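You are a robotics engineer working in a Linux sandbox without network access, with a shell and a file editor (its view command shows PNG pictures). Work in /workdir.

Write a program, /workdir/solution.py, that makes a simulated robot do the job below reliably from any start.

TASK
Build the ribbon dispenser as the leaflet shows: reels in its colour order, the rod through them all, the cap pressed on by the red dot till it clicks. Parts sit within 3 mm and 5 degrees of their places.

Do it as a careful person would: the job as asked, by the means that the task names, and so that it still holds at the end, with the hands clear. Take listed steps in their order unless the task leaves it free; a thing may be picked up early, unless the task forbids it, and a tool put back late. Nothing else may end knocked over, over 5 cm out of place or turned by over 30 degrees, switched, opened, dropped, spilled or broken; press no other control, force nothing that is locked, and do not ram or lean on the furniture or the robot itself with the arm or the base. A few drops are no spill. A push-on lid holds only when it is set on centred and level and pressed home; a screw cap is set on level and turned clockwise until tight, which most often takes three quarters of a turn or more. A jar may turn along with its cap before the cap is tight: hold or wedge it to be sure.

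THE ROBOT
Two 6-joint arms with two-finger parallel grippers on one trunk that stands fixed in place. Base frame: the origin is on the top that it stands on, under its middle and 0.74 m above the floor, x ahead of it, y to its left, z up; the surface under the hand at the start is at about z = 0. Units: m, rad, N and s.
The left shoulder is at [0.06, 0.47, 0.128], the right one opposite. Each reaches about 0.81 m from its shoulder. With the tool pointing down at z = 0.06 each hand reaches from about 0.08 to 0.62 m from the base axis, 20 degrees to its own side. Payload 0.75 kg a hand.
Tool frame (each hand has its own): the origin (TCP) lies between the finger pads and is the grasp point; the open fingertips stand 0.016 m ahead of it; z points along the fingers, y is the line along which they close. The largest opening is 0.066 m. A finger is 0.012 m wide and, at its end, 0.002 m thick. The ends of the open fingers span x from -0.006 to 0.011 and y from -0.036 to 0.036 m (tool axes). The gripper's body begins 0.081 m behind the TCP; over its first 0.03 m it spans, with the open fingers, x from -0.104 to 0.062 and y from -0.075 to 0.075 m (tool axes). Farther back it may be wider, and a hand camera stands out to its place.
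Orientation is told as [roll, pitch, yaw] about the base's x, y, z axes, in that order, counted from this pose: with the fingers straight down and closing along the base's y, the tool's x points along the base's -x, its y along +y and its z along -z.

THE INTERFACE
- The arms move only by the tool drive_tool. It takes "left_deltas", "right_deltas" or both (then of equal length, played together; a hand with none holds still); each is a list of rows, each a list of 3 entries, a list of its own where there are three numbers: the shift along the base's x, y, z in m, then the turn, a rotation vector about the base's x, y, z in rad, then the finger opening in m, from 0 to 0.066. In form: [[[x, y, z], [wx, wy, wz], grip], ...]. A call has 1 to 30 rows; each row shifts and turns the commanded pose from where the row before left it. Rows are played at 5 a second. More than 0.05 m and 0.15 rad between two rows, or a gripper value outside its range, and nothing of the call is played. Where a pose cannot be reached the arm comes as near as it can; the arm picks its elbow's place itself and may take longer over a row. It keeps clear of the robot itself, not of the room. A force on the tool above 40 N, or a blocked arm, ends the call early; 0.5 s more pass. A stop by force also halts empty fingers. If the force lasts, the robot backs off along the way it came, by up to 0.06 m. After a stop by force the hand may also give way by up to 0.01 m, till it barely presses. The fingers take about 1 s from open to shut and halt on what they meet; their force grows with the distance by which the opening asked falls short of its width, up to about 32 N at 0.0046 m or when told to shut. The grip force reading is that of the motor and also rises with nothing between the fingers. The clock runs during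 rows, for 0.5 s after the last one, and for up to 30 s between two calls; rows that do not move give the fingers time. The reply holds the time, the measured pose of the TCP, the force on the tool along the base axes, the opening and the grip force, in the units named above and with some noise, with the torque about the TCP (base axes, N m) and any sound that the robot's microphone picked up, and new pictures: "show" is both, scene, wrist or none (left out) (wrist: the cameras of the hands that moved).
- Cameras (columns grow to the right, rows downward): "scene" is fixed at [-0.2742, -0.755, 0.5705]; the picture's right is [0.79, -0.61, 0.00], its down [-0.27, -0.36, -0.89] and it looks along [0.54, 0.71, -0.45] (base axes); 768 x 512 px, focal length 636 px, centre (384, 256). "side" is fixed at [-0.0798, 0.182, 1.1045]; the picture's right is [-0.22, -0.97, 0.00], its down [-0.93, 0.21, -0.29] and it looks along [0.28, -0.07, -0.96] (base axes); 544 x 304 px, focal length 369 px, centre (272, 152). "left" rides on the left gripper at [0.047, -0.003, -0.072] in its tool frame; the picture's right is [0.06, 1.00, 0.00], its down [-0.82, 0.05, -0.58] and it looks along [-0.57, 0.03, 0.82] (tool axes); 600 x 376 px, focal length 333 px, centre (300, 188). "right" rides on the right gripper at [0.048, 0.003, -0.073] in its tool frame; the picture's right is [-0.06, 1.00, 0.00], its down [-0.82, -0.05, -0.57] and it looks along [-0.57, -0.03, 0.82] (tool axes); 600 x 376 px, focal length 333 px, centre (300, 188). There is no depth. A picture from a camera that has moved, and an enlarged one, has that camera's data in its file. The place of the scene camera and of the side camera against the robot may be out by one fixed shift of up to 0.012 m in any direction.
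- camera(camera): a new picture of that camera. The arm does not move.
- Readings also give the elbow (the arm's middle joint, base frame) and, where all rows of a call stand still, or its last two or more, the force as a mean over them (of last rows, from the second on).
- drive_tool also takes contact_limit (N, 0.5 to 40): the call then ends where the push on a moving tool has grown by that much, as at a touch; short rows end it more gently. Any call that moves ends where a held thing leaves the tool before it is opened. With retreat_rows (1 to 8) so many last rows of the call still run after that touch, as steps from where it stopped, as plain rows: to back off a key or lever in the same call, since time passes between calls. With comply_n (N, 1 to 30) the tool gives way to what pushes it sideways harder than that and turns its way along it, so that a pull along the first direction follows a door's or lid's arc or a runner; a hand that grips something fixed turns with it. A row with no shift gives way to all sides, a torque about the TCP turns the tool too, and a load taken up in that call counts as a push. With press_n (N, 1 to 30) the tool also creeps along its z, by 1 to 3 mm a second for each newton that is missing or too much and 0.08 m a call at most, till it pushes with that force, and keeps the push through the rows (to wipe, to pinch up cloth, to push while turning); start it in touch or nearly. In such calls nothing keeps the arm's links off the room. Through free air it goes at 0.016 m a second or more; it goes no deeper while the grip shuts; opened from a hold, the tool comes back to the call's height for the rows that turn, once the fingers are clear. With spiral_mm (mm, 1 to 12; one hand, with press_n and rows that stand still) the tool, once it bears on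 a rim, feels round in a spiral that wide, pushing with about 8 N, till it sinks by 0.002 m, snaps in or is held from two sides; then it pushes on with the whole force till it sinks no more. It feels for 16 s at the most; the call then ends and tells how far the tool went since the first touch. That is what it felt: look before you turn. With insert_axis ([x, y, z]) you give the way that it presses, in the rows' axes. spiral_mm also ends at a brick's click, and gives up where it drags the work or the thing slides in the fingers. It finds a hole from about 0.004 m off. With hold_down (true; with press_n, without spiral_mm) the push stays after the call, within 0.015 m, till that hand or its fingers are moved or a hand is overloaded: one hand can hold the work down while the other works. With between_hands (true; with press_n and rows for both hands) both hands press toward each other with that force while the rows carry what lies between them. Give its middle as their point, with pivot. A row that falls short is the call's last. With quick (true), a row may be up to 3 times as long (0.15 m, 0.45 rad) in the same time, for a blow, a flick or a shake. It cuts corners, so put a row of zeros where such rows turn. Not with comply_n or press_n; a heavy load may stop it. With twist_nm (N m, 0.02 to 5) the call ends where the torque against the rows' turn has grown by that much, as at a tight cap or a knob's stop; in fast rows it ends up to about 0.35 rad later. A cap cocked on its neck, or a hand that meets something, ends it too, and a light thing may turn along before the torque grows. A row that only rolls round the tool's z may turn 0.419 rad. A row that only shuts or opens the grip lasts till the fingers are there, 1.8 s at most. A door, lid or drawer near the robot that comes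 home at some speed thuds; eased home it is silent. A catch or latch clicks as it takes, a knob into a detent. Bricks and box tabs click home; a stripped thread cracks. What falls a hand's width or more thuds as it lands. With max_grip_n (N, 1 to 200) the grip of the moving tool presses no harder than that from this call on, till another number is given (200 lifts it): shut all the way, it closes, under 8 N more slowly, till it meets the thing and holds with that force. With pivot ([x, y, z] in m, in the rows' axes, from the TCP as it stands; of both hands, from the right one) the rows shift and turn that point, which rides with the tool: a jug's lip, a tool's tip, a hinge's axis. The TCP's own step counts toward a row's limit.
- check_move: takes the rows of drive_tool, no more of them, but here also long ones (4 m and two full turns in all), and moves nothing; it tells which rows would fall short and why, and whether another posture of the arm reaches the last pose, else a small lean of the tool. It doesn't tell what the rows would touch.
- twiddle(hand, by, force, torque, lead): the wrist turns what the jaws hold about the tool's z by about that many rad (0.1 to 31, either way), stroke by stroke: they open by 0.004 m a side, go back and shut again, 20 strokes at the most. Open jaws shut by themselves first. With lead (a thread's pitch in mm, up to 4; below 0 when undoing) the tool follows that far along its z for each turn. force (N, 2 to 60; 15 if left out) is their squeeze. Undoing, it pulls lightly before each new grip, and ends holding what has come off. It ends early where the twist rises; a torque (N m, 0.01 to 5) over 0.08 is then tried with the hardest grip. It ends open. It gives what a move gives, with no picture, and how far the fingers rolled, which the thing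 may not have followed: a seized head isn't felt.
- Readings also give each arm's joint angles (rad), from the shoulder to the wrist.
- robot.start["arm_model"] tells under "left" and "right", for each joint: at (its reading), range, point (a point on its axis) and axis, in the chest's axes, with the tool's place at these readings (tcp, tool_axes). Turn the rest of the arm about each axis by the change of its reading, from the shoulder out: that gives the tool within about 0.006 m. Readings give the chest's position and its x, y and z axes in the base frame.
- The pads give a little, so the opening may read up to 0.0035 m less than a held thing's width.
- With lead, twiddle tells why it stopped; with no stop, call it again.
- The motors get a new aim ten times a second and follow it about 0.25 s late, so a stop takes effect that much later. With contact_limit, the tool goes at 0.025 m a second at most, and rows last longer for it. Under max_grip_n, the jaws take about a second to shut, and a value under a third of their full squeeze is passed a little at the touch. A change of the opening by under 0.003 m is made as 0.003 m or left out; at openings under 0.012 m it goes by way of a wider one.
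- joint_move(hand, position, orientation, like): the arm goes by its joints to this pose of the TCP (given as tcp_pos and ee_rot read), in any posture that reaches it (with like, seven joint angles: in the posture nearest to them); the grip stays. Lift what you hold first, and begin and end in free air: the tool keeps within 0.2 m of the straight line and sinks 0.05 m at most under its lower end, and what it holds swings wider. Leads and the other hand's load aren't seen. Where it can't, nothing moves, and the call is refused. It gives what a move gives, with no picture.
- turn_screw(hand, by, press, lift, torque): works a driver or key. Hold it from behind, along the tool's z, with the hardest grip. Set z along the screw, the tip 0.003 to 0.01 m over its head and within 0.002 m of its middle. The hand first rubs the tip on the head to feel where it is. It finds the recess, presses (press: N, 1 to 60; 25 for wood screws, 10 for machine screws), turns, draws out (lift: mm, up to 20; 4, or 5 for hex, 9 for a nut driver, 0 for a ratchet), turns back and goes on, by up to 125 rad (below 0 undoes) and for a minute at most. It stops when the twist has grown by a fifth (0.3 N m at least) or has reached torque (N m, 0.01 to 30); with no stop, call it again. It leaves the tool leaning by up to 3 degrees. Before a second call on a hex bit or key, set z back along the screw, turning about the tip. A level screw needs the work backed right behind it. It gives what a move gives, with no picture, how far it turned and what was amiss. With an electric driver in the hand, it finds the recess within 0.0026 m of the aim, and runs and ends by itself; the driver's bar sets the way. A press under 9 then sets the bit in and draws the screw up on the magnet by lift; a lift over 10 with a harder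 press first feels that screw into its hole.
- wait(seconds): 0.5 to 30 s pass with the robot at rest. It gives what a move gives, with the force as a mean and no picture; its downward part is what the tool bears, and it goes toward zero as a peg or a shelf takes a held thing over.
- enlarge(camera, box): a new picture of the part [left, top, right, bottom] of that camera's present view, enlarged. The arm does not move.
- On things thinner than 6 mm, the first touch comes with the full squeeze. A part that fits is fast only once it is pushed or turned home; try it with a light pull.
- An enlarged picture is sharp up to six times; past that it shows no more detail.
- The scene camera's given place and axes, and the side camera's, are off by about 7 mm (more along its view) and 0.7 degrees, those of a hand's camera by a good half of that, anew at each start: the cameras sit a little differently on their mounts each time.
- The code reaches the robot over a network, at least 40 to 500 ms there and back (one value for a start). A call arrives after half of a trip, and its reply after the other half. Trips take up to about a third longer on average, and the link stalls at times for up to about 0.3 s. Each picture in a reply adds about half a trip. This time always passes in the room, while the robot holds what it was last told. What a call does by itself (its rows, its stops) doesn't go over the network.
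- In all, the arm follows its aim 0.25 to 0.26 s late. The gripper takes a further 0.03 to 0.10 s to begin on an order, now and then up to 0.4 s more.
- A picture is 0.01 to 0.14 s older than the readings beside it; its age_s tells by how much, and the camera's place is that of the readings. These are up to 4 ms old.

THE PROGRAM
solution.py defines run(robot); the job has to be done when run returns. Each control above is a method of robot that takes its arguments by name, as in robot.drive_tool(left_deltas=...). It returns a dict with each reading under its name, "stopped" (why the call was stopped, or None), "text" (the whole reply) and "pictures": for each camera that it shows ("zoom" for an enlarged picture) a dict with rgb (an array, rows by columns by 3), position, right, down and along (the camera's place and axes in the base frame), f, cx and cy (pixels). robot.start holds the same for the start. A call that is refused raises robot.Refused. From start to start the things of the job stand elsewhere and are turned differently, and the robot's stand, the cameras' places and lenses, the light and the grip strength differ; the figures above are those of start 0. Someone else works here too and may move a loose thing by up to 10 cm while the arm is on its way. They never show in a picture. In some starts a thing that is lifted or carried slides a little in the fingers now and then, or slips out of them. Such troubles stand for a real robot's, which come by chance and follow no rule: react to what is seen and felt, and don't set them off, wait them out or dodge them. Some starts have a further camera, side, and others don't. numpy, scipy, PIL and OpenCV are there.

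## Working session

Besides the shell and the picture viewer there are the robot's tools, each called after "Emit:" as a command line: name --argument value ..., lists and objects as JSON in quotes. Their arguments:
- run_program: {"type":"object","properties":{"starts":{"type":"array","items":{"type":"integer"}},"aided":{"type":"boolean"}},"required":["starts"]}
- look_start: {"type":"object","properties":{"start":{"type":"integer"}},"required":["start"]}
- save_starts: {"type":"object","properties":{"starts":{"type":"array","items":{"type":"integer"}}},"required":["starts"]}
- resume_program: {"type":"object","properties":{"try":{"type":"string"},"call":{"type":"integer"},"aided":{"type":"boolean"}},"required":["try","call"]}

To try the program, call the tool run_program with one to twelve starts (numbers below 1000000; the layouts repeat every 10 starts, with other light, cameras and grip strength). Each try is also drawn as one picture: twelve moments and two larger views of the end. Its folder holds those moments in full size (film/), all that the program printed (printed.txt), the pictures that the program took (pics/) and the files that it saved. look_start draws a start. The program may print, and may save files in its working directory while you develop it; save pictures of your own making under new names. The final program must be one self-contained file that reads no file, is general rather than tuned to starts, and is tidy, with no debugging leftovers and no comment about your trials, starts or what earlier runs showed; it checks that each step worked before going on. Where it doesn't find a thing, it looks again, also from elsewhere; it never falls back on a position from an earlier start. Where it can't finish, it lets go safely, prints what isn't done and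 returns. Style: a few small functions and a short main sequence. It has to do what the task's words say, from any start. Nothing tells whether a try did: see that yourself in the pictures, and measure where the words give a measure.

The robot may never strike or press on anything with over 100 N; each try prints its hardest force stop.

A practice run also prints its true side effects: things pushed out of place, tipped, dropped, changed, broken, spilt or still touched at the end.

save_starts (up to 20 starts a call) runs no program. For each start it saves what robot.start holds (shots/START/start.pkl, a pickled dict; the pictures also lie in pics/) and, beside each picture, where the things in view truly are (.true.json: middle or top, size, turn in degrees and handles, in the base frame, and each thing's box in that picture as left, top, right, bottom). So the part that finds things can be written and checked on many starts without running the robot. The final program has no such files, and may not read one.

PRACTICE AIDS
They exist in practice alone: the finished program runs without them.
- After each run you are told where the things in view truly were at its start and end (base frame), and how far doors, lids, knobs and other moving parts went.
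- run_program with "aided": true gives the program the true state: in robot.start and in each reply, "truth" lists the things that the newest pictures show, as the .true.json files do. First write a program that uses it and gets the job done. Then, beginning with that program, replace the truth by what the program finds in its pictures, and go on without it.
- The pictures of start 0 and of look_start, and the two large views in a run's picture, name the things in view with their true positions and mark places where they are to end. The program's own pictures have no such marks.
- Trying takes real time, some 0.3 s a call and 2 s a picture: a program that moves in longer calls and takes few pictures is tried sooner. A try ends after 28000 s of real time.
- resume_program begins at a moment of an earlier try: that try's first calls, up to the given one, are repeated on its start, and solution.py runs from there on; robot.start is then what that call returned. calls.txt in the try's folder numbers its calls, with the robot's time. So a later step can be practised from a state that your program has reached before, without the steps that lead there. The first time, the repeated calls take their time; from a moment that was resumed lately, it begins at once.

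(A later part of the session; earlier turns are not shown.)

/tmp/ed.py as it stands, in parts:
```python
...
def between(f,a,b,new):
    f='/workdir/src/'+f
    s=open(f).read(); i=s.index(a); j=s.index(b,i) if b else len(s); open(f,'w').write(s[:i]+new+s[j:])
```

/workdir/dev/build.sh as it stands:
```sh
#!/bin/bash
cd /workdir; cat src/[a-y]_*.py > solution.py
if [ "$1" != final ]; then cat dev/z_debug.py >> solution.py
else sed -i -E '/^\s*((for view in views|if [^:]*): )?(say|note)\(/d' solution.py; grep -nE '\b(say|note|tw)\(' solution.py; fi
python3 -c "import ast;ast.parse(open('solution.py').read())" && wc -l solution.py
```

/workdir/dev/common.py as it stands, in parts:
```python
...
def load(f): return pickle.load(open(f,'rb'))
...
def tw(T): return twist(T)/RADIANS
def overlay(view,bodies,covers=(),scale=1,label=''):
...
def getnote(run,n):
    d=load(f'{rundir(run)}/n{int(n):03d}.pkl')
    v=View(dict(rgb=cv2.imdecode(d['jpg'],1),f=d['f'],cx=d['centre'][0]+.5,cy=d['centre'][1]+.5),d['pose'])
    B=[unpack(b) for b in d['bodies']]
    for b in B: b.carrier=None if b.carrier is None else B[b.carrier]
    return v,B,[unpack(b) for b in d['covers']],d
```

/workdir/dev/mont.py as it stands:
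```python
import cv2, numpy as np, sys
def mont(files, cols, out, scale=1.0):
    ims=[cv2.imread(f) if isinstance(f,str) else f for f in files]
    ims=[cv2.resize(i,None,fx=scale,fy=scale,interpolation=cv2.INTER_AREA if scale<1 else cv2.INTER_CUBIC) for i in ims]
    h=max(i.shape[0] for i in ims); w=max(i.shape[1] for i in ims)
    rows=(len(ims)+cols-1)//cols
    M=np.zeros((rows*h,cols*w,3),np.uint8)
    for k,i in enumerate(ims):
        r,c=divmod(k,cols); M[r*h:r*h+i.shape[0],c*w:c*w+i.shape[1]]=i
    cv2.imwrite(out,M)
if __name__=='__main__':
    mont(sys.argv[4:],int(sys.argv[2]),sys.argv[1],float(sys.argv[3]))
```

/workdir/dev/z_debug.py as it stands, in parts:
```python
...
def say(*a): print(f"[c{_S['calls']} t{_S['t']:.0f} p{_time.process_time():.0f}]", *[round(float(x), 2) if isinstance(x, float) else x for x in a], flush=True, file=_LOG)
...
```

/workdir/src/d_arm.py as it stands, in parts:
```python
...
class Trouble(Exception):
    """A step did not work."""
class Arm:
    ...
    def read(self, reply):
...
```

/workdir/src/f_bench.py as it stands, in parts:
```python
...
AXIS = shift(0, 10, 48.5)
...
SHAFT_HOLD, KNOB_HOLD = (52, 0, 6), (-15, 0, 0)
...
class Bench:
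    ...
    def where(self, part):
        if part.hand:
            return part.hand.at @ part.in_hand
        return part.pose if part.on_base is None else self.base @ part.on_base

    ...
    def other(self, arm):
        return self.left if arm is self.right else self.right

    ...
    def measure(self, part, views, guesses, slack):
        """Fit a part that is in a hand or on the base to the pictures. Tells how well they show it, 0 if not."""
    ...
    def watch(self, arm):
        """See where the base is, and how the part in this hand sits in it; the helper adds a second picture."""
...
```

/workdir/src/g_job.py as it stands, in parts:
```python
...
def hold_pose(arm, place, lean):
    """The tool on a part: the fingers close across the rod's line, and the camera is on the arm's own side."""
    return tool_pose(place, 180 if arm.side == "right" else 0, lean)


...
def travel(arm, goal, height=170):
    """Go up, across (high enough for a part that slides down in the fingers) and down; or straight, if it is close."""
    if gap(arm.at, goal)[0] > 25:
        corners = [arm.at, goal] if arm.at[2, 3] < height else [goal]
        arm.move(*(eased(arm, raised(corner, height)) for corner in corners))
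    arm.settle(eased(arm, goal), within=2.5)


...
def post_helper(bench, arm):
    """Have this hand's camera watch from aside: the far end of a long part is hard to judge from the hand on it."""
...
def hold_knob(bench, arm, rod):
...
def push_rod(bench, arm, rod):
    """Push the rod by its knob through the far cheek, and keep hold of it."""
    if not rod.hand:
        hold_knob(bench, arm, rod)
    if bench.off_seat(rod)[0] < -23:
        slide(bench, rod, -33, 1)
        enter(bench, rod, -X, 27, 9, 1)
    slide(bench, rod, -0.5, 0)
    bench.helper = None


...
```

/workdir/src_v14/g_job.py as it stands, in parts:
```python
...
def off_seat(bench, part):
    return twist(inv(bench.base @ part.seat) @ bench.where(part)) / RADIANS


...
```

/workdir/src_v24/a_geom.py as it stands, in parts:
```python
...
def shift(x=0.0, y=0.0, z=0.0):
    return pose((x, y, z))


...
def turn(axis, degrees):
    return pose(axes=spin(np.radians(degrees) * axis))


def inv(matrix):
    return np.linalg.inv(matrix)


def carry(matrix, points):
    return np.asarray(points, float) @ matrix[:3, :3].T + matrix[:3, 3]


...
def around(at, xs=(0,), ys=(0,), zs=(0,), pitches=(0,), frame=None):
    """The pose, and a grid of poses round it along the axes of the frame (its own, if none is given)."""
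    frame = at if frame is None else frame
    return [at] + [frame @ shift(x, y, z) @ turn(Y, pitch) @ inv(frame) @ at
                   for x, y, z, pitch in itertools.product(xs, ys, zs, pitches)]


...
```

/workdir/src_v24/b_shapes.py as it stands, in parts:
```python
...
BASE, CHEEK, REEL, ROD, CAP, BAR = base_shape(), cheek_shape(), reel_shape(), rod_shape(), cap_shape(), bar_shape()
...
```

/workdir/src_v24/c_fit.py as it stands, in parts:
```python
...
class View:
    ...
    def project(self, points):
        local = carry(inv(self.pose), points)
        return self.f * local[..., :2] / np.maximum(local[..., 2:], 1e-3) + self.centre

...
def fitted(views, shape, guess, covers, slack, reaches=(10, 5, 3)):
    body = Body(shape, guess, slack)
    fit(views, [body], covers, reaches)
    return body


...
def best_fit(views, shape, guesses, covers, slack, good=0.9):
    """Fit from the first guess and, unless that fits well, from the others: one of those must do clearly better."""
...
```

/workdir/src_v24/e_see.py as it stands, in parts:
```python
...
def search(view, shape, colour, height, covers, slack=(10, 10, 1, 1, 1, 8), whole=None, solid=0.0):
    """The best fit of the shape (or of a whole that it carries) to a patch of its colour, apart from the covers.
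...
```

```bash
cd /workdir; sed -n '/STEP 7/,$p' runs/044_start1016/log.txt | grep -v learn | cut -c1-210
```

```text
[c271 t427 p50] STEP 7 call 271
[c274 t430 p51] #107 sight [-2.3 -1.1 -0.5  0.  -0.7 -0.1] ['BASE 0.96/218 [ 0.2  0.6  1.1  0.4 -0.   0. ]', 'CHEEK 0.95/44', 'CHEEK 0.96/71', 'REEL 0.97/116', 'REEL 0.96/131', 'REEL 0.98/127', 'REEL 0.95/109',
[c275 t430 p51] #108 sight [ 1.1 -0.2  1.2  0.2  0.1 -0.1] ['BASE 0.94/181 [ 1.1 -0.2  1.2  0.2  0.1 -0.1]', 'CHEEK 0.96/108', 'CHEEK 1.00/37', 'REEL 0.99/140', 'REEL 0.99/128', 'REEL 0.89/113', 'REEL 0.97/102'
[c275 t430 p51] #109 measure rod [ 1.5  0.1 -6.4  0.2 -3.5  0.1] ['ROD 0.90/187 [ 1.5  0.1 -6.4  0.2 -3.5  0.1]']
[c275 t430 p51] #110 measure rod [ 1.5  0.1 -6.4  0.2 -3.5  0.1] ['ROD 0.90/187 [ 1.5  0.1 -6.4  0.2 -3.5  0.1]']
[c275 t430 p51] rod [-61.68   0.12  -3.22   0.08  -2.18  -0.09]
[c278 t436 p51] grip 19.0 [-0.68 -0.67 -0.74  0.1   0.1   0.41]
[c279 t438 p51] slide -61.68 [-62.66  -0.97  -0.62  -0.05   0.24   0.21] [ 2.6 -0.5 -5.5]
[c280 t438 p51] #111 sight [ 0.   0.   0.1 -0.   0.1  0. ] ['BASE 0.96/216 [ 0.2  0.4  0.8  0.4 -0.   0. ]', 'CHEEK 0.97/45', 'CHEEK 0.97/71', 'REEL 0.96/117', 'REEL 0.97/128', 'REEL 0.95/119', 'REEL 0.95/115']
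[c280 t438 p51]    truth reel rod rel est-true [ 0.37 -1.31 -0.46] tilt 89 est pitch -0.24 [0.181, 0.061, 0.018] -87.0
[c280 t438 p51] slid -61.68 [-62.67  -0.99  -0.62  -0.05   0.24   0.2 ]
[c281 t441 p51] slide -47.34 [-46.97  -1.61   1.7   -0.19   0.19  -0.36] [-1.9  0.  -1.1]
[c282 t441 p52] #112 sight [-0.  -0.3 -0.4 -0.1  0.1  0. ] ['BASE 0.95/215 [ 0.   0.8  1.5  0.4  0.3 -0.1]', 'CHEEK 0.98/44', 'CHEEK 0.96/71', 'REEL 0.97/116', 'REEL 0.97/128', 'REEL 0.97/119', 'REEL 0.94/114']
[c282 t441 p52]    truth reel rod rel est-true [ 1.18 -0.58 -0.07] tilt 89 est pitch -0.19 [0.181, 0.061, 0.018] -87.0
[c282 t441 p52] slid -47.34 [-46.93  -1.22   1.7   -0.19   0.19  -0.39]
[c283 t443 p52] slide -33.0 [-33.59   0.48   0.77   0.01   0.07  -0.17] [ 0.7  1.3 -0.3]
[c284 t443 p52] #113 sight [ 0.   0.2 -0.1 -0.1  0.1 -0. ] ['BASE 0.95/215 [0.2 0.8 1.3 0.4 0.1 0. ]', 'CHEEK 0.99/44', 'CHEEK 0.95/71', 'REEL 0.97/117', 'REEL 0.97/128', 'REEL 0.96/120', 'REEL 0.93/115']
[c284 t443 p52]    truth reel rod rel est-true [ 1.38 -0.12  0.17] tilt 89 est pitch -0.07 [0.181, 0.061, 0.018] -87.0
[c284 t443 p52] slid -33.0 [-33.64   0.21   0.77   0.01   0.07  -0.14]
[c287 t447 p52] #114 sight [ 0.  -0.1 -0.2 -0.1  0.1  0. ] ['BASE 0.94/216 [ 0.1  0.9  1.5  0.4  0.1 -0. ]', 'CHEEK 0.98/45', 'CHEEK 0.97/71', 'REEL 0.97/116', 'REEL 0.97/128', 'REEL 0.97/118', 'REEL 0.94/115']
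[c287 t447 p52]    truth reel rod rel est-true [ 0.75 -0.33 -0.56] tilt 89 est pitch 0.12 [0.181, 0.061, 0.018] -87.0
[c287 t447 p52] line up rod [-30.   0.   0.] [-0.28 -0.62 -0.23 -0.01 -0.12  0.15] in hand [ -13.42    0.78    5.85   -0.59 -160.1     0.04]
[c288 t450 p52] enter rod [-17.7    0.29  -0.     0.18   0.17  -0.49] [ 2.  -2.1  1.7]
[c289 t450 p53] #115 sight [ 0.  -0.1 -0.3 -0.1  0.2  0. ] ['BASE 0.95/203 [ 0.1  0.8  1.3  0.4  0.1 -0.1]', 'CHEEK 0.99/45', 'CHEEK 0.38/71', 'REEL 0.95/118', 'REEL 0.97/128', 'REEL 0.98/119', 'REEL 0.93/125']
[c289 t450 p53]    truth reel rod rel est-true [ 0.33  0.44 -0.74] tilt 89 est pitch -0.17 [0.181, 0.061, 0.018] -87.0
[c289 t450 p53] entered rod [-17.72   0.37  -0.     0.18   0.17  -0.49] in hand [ -13.42    0.78    5.85   -0.59 -160.1     0.04]
[c290 t452 p53] slide -17.72 [-17.45   0.31  -0.02   0.28   0.11  -0.39] [ 0.3  2.4 -2.5]
[c291 t452 p53] #116 sight [ 0.  -0.  -0.3 -0.2  0.2  0. ] ['BASE 0.95/202 [ 0.1  0.8  1.3  0.4  0.1 -0.1]', 'CHEEK 1.00/45', 'CHEEK 0.37/71', 'REEL 0.96/117', 'REEL 0.96/128', 'REEL 0.97/119', 'REEL 0.93/123']
[c291 t452 p53]    truth reel rod rel est-true [ 0.59  0.56 -0.67] tilt 89 est pitch -0.11 [0.181, 0.061, 0.018] -87.0
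[c291 t452 p53] slid -17.72 [-17.46   0.35  -0.02   0.28   0.11  -0.39]
[c292 t454 p53] slide -9.11 [-8.99  0.15  0.19 -0.15 -0.16 -0.01] [ 0.6 -0.1 -0.1]
[c293 t454 p54] #117 sight [-0.  -0.1 -0.5 -0.2  0.2  0. ] ['BASE 0.95/204 [ 0.1  0.7  1.3  0.4  0.1 -0.1]', 'CHEEK 0.99/45', 'CHEEK 0.44/66', 'REEL 0.93/118', 'REEL 0.96/128', 'REEL 0.98/119', 'REEL 0.93/126']
[c293 t454 p54]    truth reel rod rel est-true [ 1.05  0.44 -0.09] tilt 89 est pitch 0.16 [0.181, 0.061, 0.018] -87.0
[c293 t454 p54] slid -9.11 [-8.96  0.28  0.19 -0.15 -0.16 -0.01]
[c294 t456 p54] slide -0.5 [-2.07  0.63 -0.82  0.13  0.34  0.3 ] [1.4 5.3 0.3]
[c295 t456 p62] #118 sight [ 3.3 -0.  -0.1  0.1 -0.3  0.5] ['BASE 0.88/213 [ 0.2  0.9  1.4  0.7 -0.6  0.3]', 'CHEEK 1.00/45', 'CHEEK 0.55/80', 'REEL 0.92/120', 'REEL 0.96/131', 'REEL 0.97/114', 'REEL 0.93/119']
[c295 t456 p62]    truth reel rod rel est-true [ 0.74  1.56 -1.79] tilt 89 est pitch -0.34 [0.181, 0.058, 0.018] -87.0
[c295 t456 p62] slid -0.5 [-5.27  1.4  -0.82  0.13  0.34 -0.16]
[c295 t456 p62] STEP 8 call 295
```

```bash
cd /workdir; python3 - <<'E'
exec(open('/workdir/dev/common.py').read())
ims=[]
for n in (114,115,117,118):
    v,B,C,d=getnote('044_start1016',n)
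    im=overlay(v,B,C,4,str(n))
    c=v.project(carry(B[2].pose,np.zeros(3)))*4
    x,y=int(c[0]),int(c[1]); x0=max(0,min(x-300,im.shape[1]-600)); y0=max(0,y-200)
    ims.append(im[y0:y0+480,x0:x0+600])
    T=d['truth']; T=T['things'] if isinstance(T,dict) else T
    print(n,[(t['name'][:15],t['centre'],t['tilt'],t['yaw']) for t in T if 'cheek' in t['name'] or t['name']=='reel rod' or 'base' in t['name']])
cv2.imwrite('dev/m1.png',np.vstack([np.hstack(ims[:2]),np.hstack(ims[2:])]))
E
```

```text
114 [('dispenser base', [0.181, 0.061, 0.018], 0, -87.0), ('dispenser cheek', [0.194, -0.018, 0.042], 0, -88.0), ('dispenser cheek', [0.186, 0.141, 0.042], 1, -87.0), ('reel rod', [0.189, 0.098, 0.049], 89, 0.0)]
115 [('dispenser base', [0.181, 0.061, 0.018], 0, -87.0), ('dispenser cheek', [0.195, -0.022, 0.042], 7, -87.0), ('dispenser cheek', [0.186, 0.141, 0.042], 0, -87.0), ('reel rod', [0.189, 0.085, 0.049], 89, 0.0)]
117 [('dispenser base', [0.181, 0.061, 0.018], 0, -87.0), ('dispenser cheek', [0.197, -0.021, 0.044], 7, -87.0), ('dispenser cheek', [0.186, 0.141, 0.042], 1, -87.0), ('reel rod', [0.19, 0.077, 0.049], 89, 0.0)]
118 [('dispenser base', [0.181, 0.058, 0.018], 0, -87.0), ('dispenser cheek', [0.196, -0.026, 0.044], 10, -87.0), ('dispenser cheek', [0.186, 0.138, 0.042], 0, -87.0), ('reel rod', [0.19, 0.07, 0.049], 89, -2.0)]
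```

View /workdir/dev/m1.png

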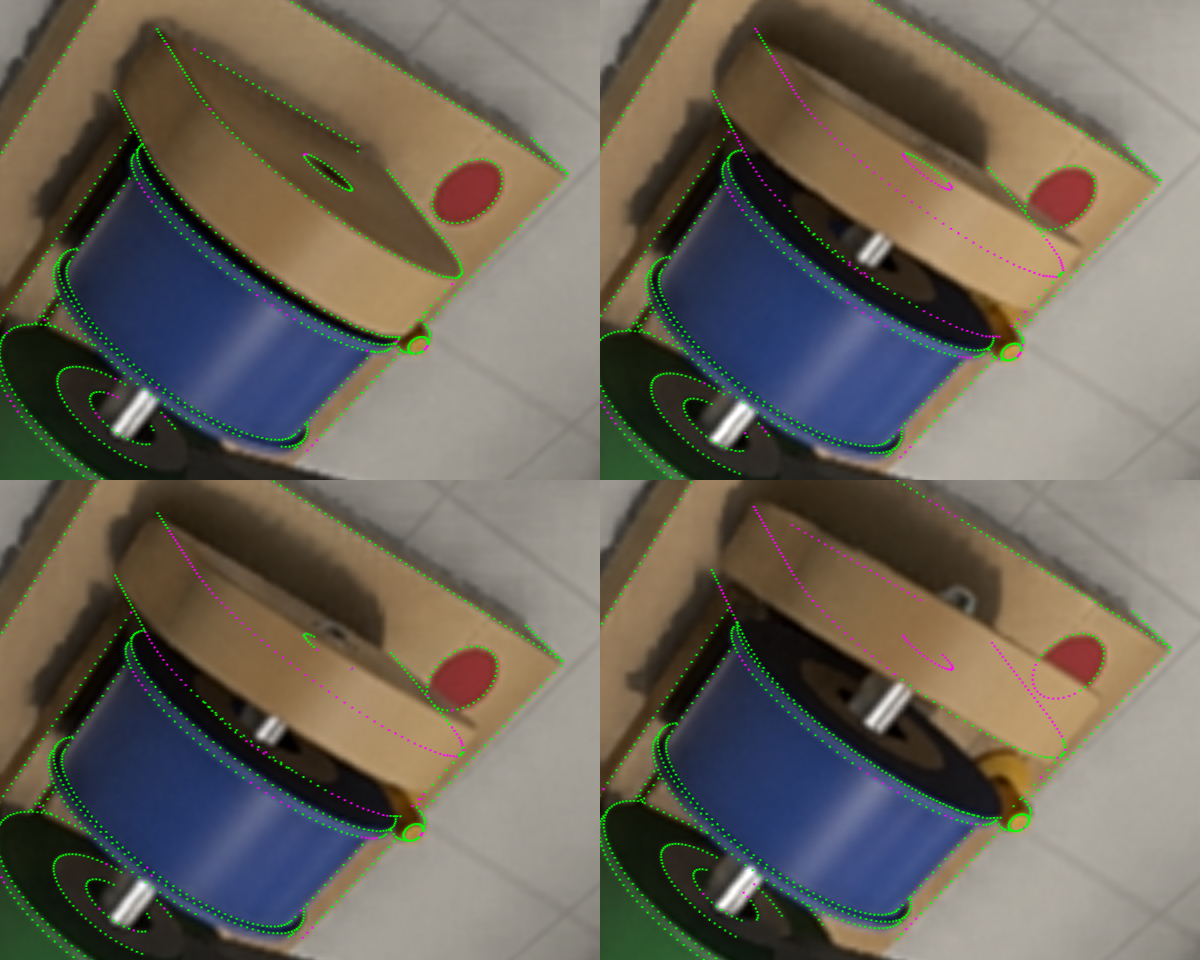

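```bash
cd /workdir; cat > /tmp/rg.py <<'E'
exec(open('/workdir/dev/common.py').read())
import re
for run in sorted(sum((glob.glob(f'/workdir/runs/{p}_*') for p in sys.argv[1:]),[])):
    s=open(run+'/log.txt').read()
    if 'STEP 8' not in s: continue
    a=s[s.index('STEP 7'):s.index('STEP 8')]
    n=int(re.search(r'#(\d+) measure rod',a)[1]); est=re.search(r'\] rod (\[.*?\])',a)[1]
    d=load(f'{run}/n{n:03d}.pkl'); T=d['truth']
    T=(T['things'] if isinstance(T,dict) else T) or []
    tr=[(t['centre'][2],t['tilt'],t['foot_top_z']) for t in T if t['name']=='reel rod']
    ch=[float(m[1]) for m in re.findall(r"'CHEEK ([\d.]+)/\d+', 'CHEEK ([\d.]+)",a)][2:]
    last=re.findall(r'slid [-\d.]+ \[\s*(\S+)',a)[-1]
    print(run.split('/')[-1],est,tr,'far cheek',min(ch),ch[-1],'end',last,a.count('TROUBLE'))
E
python3 /tmp/rg.py '04[234]'; python3 /tmp/rg.py '03[3-8]' | awk '{print}' | sed 's/\[\]//' | sort -t'k' -k2 | awk -F'far cheek' '{split($2,a," "); if (a[1]<0.75) print; n++} END {print n}'
```

```text
042_start1016 [-62.86   0.12  -3.56   0.26  -2.31  -0.22] [(0.048, 87, [0.03, 0.067])] far cheek 0.43 0.94 end -1.5 0
042_start106 [-62.86  -0.66  -3.6    0.32  -2.58   0.34] [(0.048, 87, [0.03, 0.067])] far cheek 0.95 0.97 end -0.28 0
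042_start4319 [-63.13  -0.23  -3.38   0.11  -2.19   0.06] [(0.048, 87, [0.031, 0.065])] far cheek 0.9 0.96 end -0.34 0
042_start713 [-64.6   -0.54  -3.76  -0.1   -0.91   0.33] [(0.048, 87, [0.03, 0.066])] far cheek 0.43 0.88 end -0.05 0
042_start9 [-61.38  -0.43  -3.85   0.1   -2.37   0.32] [(0.048, 87, [0.031, 0.066])] far cheek 0.9 0.91 end -0.04 0
043_start1016 [-62.8   -0.24  -3.31   0.15  -2.38   0.14] [(0.048, 87, [0.031, 0.066])] far cheek 0.47 0.5 end -0.91 0
043_start106 [-65.17  -0.68  -3.36   0.04  -2.69   0.51] [(0.048, 87, [0.03, 0.066])] far cheek 0.96 0.98 end 0.04 0
043_start306 [-64.94  -0.54  -3.17   0.16  -2.38   0.23] [(0.048, 87, [0.031, 0.065])] far cheek 0.59 0.98 end -0.08 0
043_start9 [-62.09   0.59  -3.89   0.22  -1.12   0.12] [(0.048, 88, [0.03, 0.066])] far cheek 0.91 0.91 end -0.09 0
044_start1016 [-61.68   0.12  -3.22   0.08  -2.18  -0.09] [(0.048, 88, [0.031, 0.065])] far cheek 0.37 0.55 end -5.27 0
044_start713 [-67.94   0.2   -3.89   0.24  -0.65   0.07] [(0.048, 87, [0.03, 0.066])] far cheek 0.46 0.93 end -0.12 0
044_start9 [-64.94   0.86  -3.38   0.07  -2.46  -0.2 ] [(0.048, 88, [0.031, 0.065])] far cheek 0.89 0.91 end -0.1 0
037_start309 [-62.4   -0.25  -3.81  -0.17  -2.03   0.19]  far cheek 0.38 0.9 end -0.91 0
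034_start124 [-64.74  -0.22  -3.66   0.03  -1.99   0.38] [(0.048, 87, [0.031, 0.066])] far cheek 0.38 0.96 end -0.87 0
034_start112 [-65.21  -0.14  -3.02   0.12  -2.23  -0.05] [(0.048, 88, [0.031, 0.065])] far cheek 0.42 0.96 end -1.72 0
038_start1016 [-62.83  -1.51  -5.46  -0.25  -3.86   1.04]  far cheek 0.42 0.96 end 0.41 1
038_start612 [-63.    -0.43  -3.86   0.04  -1.38   0.46]  far cheek 0.44 0.6 end -0.87 0
038_start915 [-64.86  -0.5   -2.84   0.09  -1.82   0.1 ]  far cheek 0.44 0.88 end -0.57 0
037_start301 [-64.81  -0.58  -3.52  -0.04  -1.59   0.28]  far cheek 0.46 0.94 end -0.22 0
033_start112 [-65.48  -0.41  -3.14   0.07  -2.39   0.16] [(0.048, 88, [0.03, 0.066])] far cheek 0.46 0.95 end -0. 0
034_start138 [-63.57   0.08  -3.58   0.28  -2.68   0.08] [(0.048, 88, [0.031, 0.065])] far cheek 0.48 0.87 end -1.37 0
037_start304 [-64.95  -0.38  -3.27   0.18  -1.51   0.41]  far cheek 0.48 0.95 end -0.12 0
036_start127 [-64.29  -0.53  -3.26   0.2   -2.12   0.32] [(0.048, 87, [0.03, 0.066])] far cheek 0.49 0.49 end -0.6 0
037_start307 [-65.47   0.33  -3.36  -0.09  -1.75  -0.19]  far cheek 0.49 0.5 end -0.2 0
038_start814 [-66.75  -0.32  -3.09  -0.07  -1.93   0.15]  far cheek 0.49 0.91 end 0. 0
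034_start111 [-62.67  -0.48  -2.83   0.03  -2.2    0.32] [(0.048, 88, [0.031, 0.066])] far cheek 0.49 0.94 end -0.09 0
038_start410 [-64.49  -0.28  -3.43  -0.03  -2.48   0.15]  far cheek 0.5 0.92 end -0.24 0
033_start106 [-62.92  -1.02  -3.63   0.16  -2.6    0.42] [(0.048, 87, [0.031, 0.066])] far cheek 0.51 0.96 end -0.36 0
037_start303 [-65.72  -0.21  -3.9   -0.07  -1.36   0.22]  far cheek 0.51 0.97 end -0.58 0
038_start6538 [-64.27  -0.32  -3.36   0.32  -0.95   0.31]  far cheek 0.55 0.96 end -0.07 0
44
```

```bash
cd /workdir; cat > /tmp/rg2.py <<'E'
exec(open('/workdir/dev/common.py').read())
import re
seat=AXIS@shift(-86)
for run in sorted(sum((glob.glob(f'/workdir/runs/{p}_*') for p in sys.argv[1:]),[])):
    s=open(run+'/log.txt').read()
    if 'STEP 8' not in s: continue
    a=s[s.index('STEP 7'):s.index('STEP 8')]
    n=int(re.search(r'#(\d+) measure rod',a)[1]); est=re.search(r'\] rod (\[.*?\])',a)[1]
    v,B,C,d=getnote(run,n); v2=getnote(run,n+1)[0]
    base=[c for c in C if c.name=='BASE'][0].pose
    out=float(re.findall(r'slid [-\d.]+ \[\s*(\S+)',s[:s.index('STEP 7')])[-1])
    G=[around(base@seat@shift(z=-1)@turn(Y,p)@shift(out),range(-18,19,6)) for p in (-2.5,0,-4.5)]
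    sl=(3,1,0.3,1,0.15,0.7)
    b=best_fit([v,v2],ROD,sum(G,[]),C,sl)
    print(run.split('/')[-1].ljust(14),est,round(B[0].match,2),'->',tw(inv(base@seat)@b.pose),round(b.match,2),[round(max(fitted([v,v2],ROD,g,C,sl).match for g in gs[:1]+gs[3:6]),2) for gs in G])
E
python3 /tmp/rg2.py '04[234]' 038
```

```text
038_start1016  [-62.83  -1.51  -5.46  -0.25  -3.86   1.04] 0.81 -> [-62.25  -1.53  -6.05  -0.29  -4.59   1.02] 0.83 [np.float64(0.76), np.float64(0.62), np.float64(0.83)]
038_start2117  [-63.88   0.27  -3.66   0.23  -1.88  -0.07] 0.86 -> [-63.76   0.27  -3.6    0.18  -2.54   0.02] 0.88 [np.float64(0.88), np.float64(0.76), np.float64(0.83)]
038_start3218  [-63.97  -0.55  -3.41  -0.01  -1.99   0.48] 0.92 -> [-63.73  -0.56  -3.54   0.09  -2.46   0.48] 0.93 [np.float64(0.93), np.float64(0.85), np.float64(0.87)]
038_start410   [-64.49  -0.28  -3.43  -0.03  -2.48   0.15] 0.92 -> [-64.34  -0.28  -3.59   0.19  -2.53   0.17] 0.93 [np.float64(0.93), np.float64(0.81), np.float64(0.87)]
038_start4319  [-65.71   0.42  -3.8   -0.02  -3.06   0.14] 0.93 -> [-65.62   0.41  -4.07   0.04  -2.53   0.07] 0.92 [np.float64(0.92), np.float64(0.82), np.float64(0.92)]
038_start5425  [-64.65  -0.83  -3.07   0.14  -1.55   0.41] 0.9 -> [-64.3   -0.84  -3.25   0.11  -2.44   0.3 ] 0.91 [np.float64(0.91), np.float64(0.88), np.float64(0.86)]
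038_start612   [-63.    -0.43  -3.86   0.04  -1.38   0.46] 0.89 -> [-62.87  -0.45  -3.74   0.02  -2.5    0.31] 0.9 [np.float64(0.9), np.float64(0.75), np.float64(0.86)]
038_start6538  [-64.27  -0.32  -3.36   0.32  -0.95   0.31] 0.87 -> [-63.99  -0.33  -3.31   0.11  -2.51   0.22] 0.89 [np.float64(0.89), np.float64(0.84), np.float64(0.82)]
038_start713   [-65.69   0.51  -3.82   0.12  -2.71   0.03] 0.86 -> [-65.68   0.5   -3.87   0.2   -2.6   -0.01] 0.85 [np.float64(0.85), np.float64(0.68), np.float64(0.79)]
038_start814   [-66.75  -0.32  -3.09  -0.07  -1.93   0.15] 0.9 -> [-66.29  -0.33  -3.49  -0.03  -2.44   0.21] 0.9 [np.float64(0.9), np.float64(0.86), np.float64(0.83)]
038_start915   [-64.86  -0.5   -2.84   0.09  -1.82   0.1 ] 0.88 -> [-64.27  -0.48  -3.36   0.05  -2.45   0.16] 0.88 [np.float64(0.88), np.float64(0.81), np.float64(0.79)]
042_start1016  [-62.86   0.12  -3.56   0.26  -2.31  -0.22] 0.89 -> [-62.65   0.14  -3.78   0.03  -2.54  -0.22] 0.88 [np.float64(0.88), np.float64(0.77), np.float64(0.8)]
042_start106   [-62.86  -0.66  -3.6    0.32  -2.58   0.34] 0.89 -> [-62.77  -0.66  -3.73   0.12  -2.54   0.33] 0.89 [np.float64(0.89), np.float64(0.77), np.float64(0.81)]
042_start4319  [-63.13  -0.23  -3.38   0.11  -2.19   0.06] 0.94 -> [-62.95  -0.23  -3.52   0.09  -2.46   0.15] 0.94 [np.float64(0.94), np.float64(0.88), np.float64(0.88)]
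042_start713   [-64.6   -0.54  -3.76  -0.1   -0.91   0.33] 0.85 -> [-64.33  -0.52  -3.71   0.02  -2.5    0.3 ] 0.85 [np.float64(0.85), np.float64(0.76), np.float64(0.77)]
042_start9     [-61.38  -0.43  -3.85   0.1   -2.37   0.32] 0.88 -> [-61.34  -0.42  -3.85   0.16  -2.51   0.36] 0.89 [np.float64(0.89), np.float64(0.8), np.float64(0.83)]
043_start1016  [-62.8   -0.24  -3.31   0.15  -2.38   0.14] 0.88 -> [-62.6   -0.24  -3.56   0.18  -2.54   0.13] 0.87 [np.float64(0.88), np.float64(0.76), np.float64(0.79)]
043_start106   [-65.17  -0.68  -3.36   0.04  -2.69   0.51] 0.95 -> [-64.88  -0.7   -3.75   0.11  -2.58   0.36] 0.94 [np.float64(0.94), np.float64(0.83), np.float64(0.88)]
043_start306   [-64.94  -0.54  -3.17   0.16  -2.38   0.23] 0.93 -> [-64.66  -0.55  -3.52   0.11  -2.52   0.24] 0.93 [np.float64(0.93), np.float64(0.9), np.float64(0.87)]
043_start9     [-62.09   0.59  -3.89   0.22  -1.12   0.12] 0.85 -> [-61.89   0.58  -3.77   0.18  -2.53  -0.03] 0.86 [np.float64(0.86), np.float64(0.78), np.float64(0.81)]
044_start1016  [-61.68   0.12  -3.22   0.08  -2.18  -0.09] 0.9 -> [-61.4    0.14  -3.52   0.14  -2.48   0.03] 0.89 [np.float64(0.89), np.float64(0.83), np.float64(0.83)]
044_start713   [-67.94   0.2   -3.89   0.24  -0.65   0.07] 0.83 -> [-67.34   0.17  -4.05   0.31  -2.55  -0.07] 0.84 [np.float64(0.84), np.float64(0.69), np.float64(0.78)]
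044_start9     [-64.94   0.86  -3.38   0.07  -2.46  -0.2 ] 0.89 -> [-64.68   0.87  -3.73  -0.    -2.55  -0.25] 0.89 [np.float64(0.89), np.float64(0.82), np.float64(0.84)]
```

```bash
cd /workdir; python3 - <<'E'
exec(open('/tmp/ed.py').read())
between('g_job.py','def hold_knob(','    say("rod", bench','''def hold_knob(bench, arm, rod):
    """Take the rod by its knob, whose weight tips it about the near cheek's hole until the far cheek holds it."""
    out, hold = bench.off_seat(rod)[0], hold_pose(arm, KNOB_HOLD, 20)
    rests = [rod.seat @ shift(z=-1) @ turn(Y, -tip) @ shift(out) for tip in ((2.5, 0, 4.5) if out < -27 else (0,))]
    rod.on_base = rests[0]
    post_helper(bench, bench.other(arm))
    travel(arm, bench.where(rod) @ hold @ shift(z=-50), height=100)
    views = bench.watch(arm)
    guesses = [guess for rest in rests for guess in around(bench.base @ rest, range(-18, 19, 6))]
    if not bench.measure(rod, views, guesses, (3, 1, 0.3, 1, 0.15, 0.7)):
        raise Trouble("the rod is not where it was left")
''')
E
dev/build.sh; cat dev/summ.py
```

```text
1459 solution.py
import sys,glob,re
for d in sorted(glob.glob('/workdir/runs/%s_*'%sys.argv[1]),key=lambda d:int(d.split('start')[-1])):
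    L=open(d+'/log.txt').read().splitlines()
    n=lambda w:sum(w in l for l in L)
    ent={k:n('entered '+k) for k in ('cheek','rod','cap','guide')}; ent['reel']=sum('entered' in l and 'reel' in l for l in L)
    print(d.split('/')[-1],L[-1].split(']')[0]+']',ent,'press',n('] press'))
    for l in L:
        if 'TROUBLE' in l or ('<<' in l and 'snap' not in l): print('    ',l[:int(sys.argv[2]) if len(sys.argv)>2 else 150])
```

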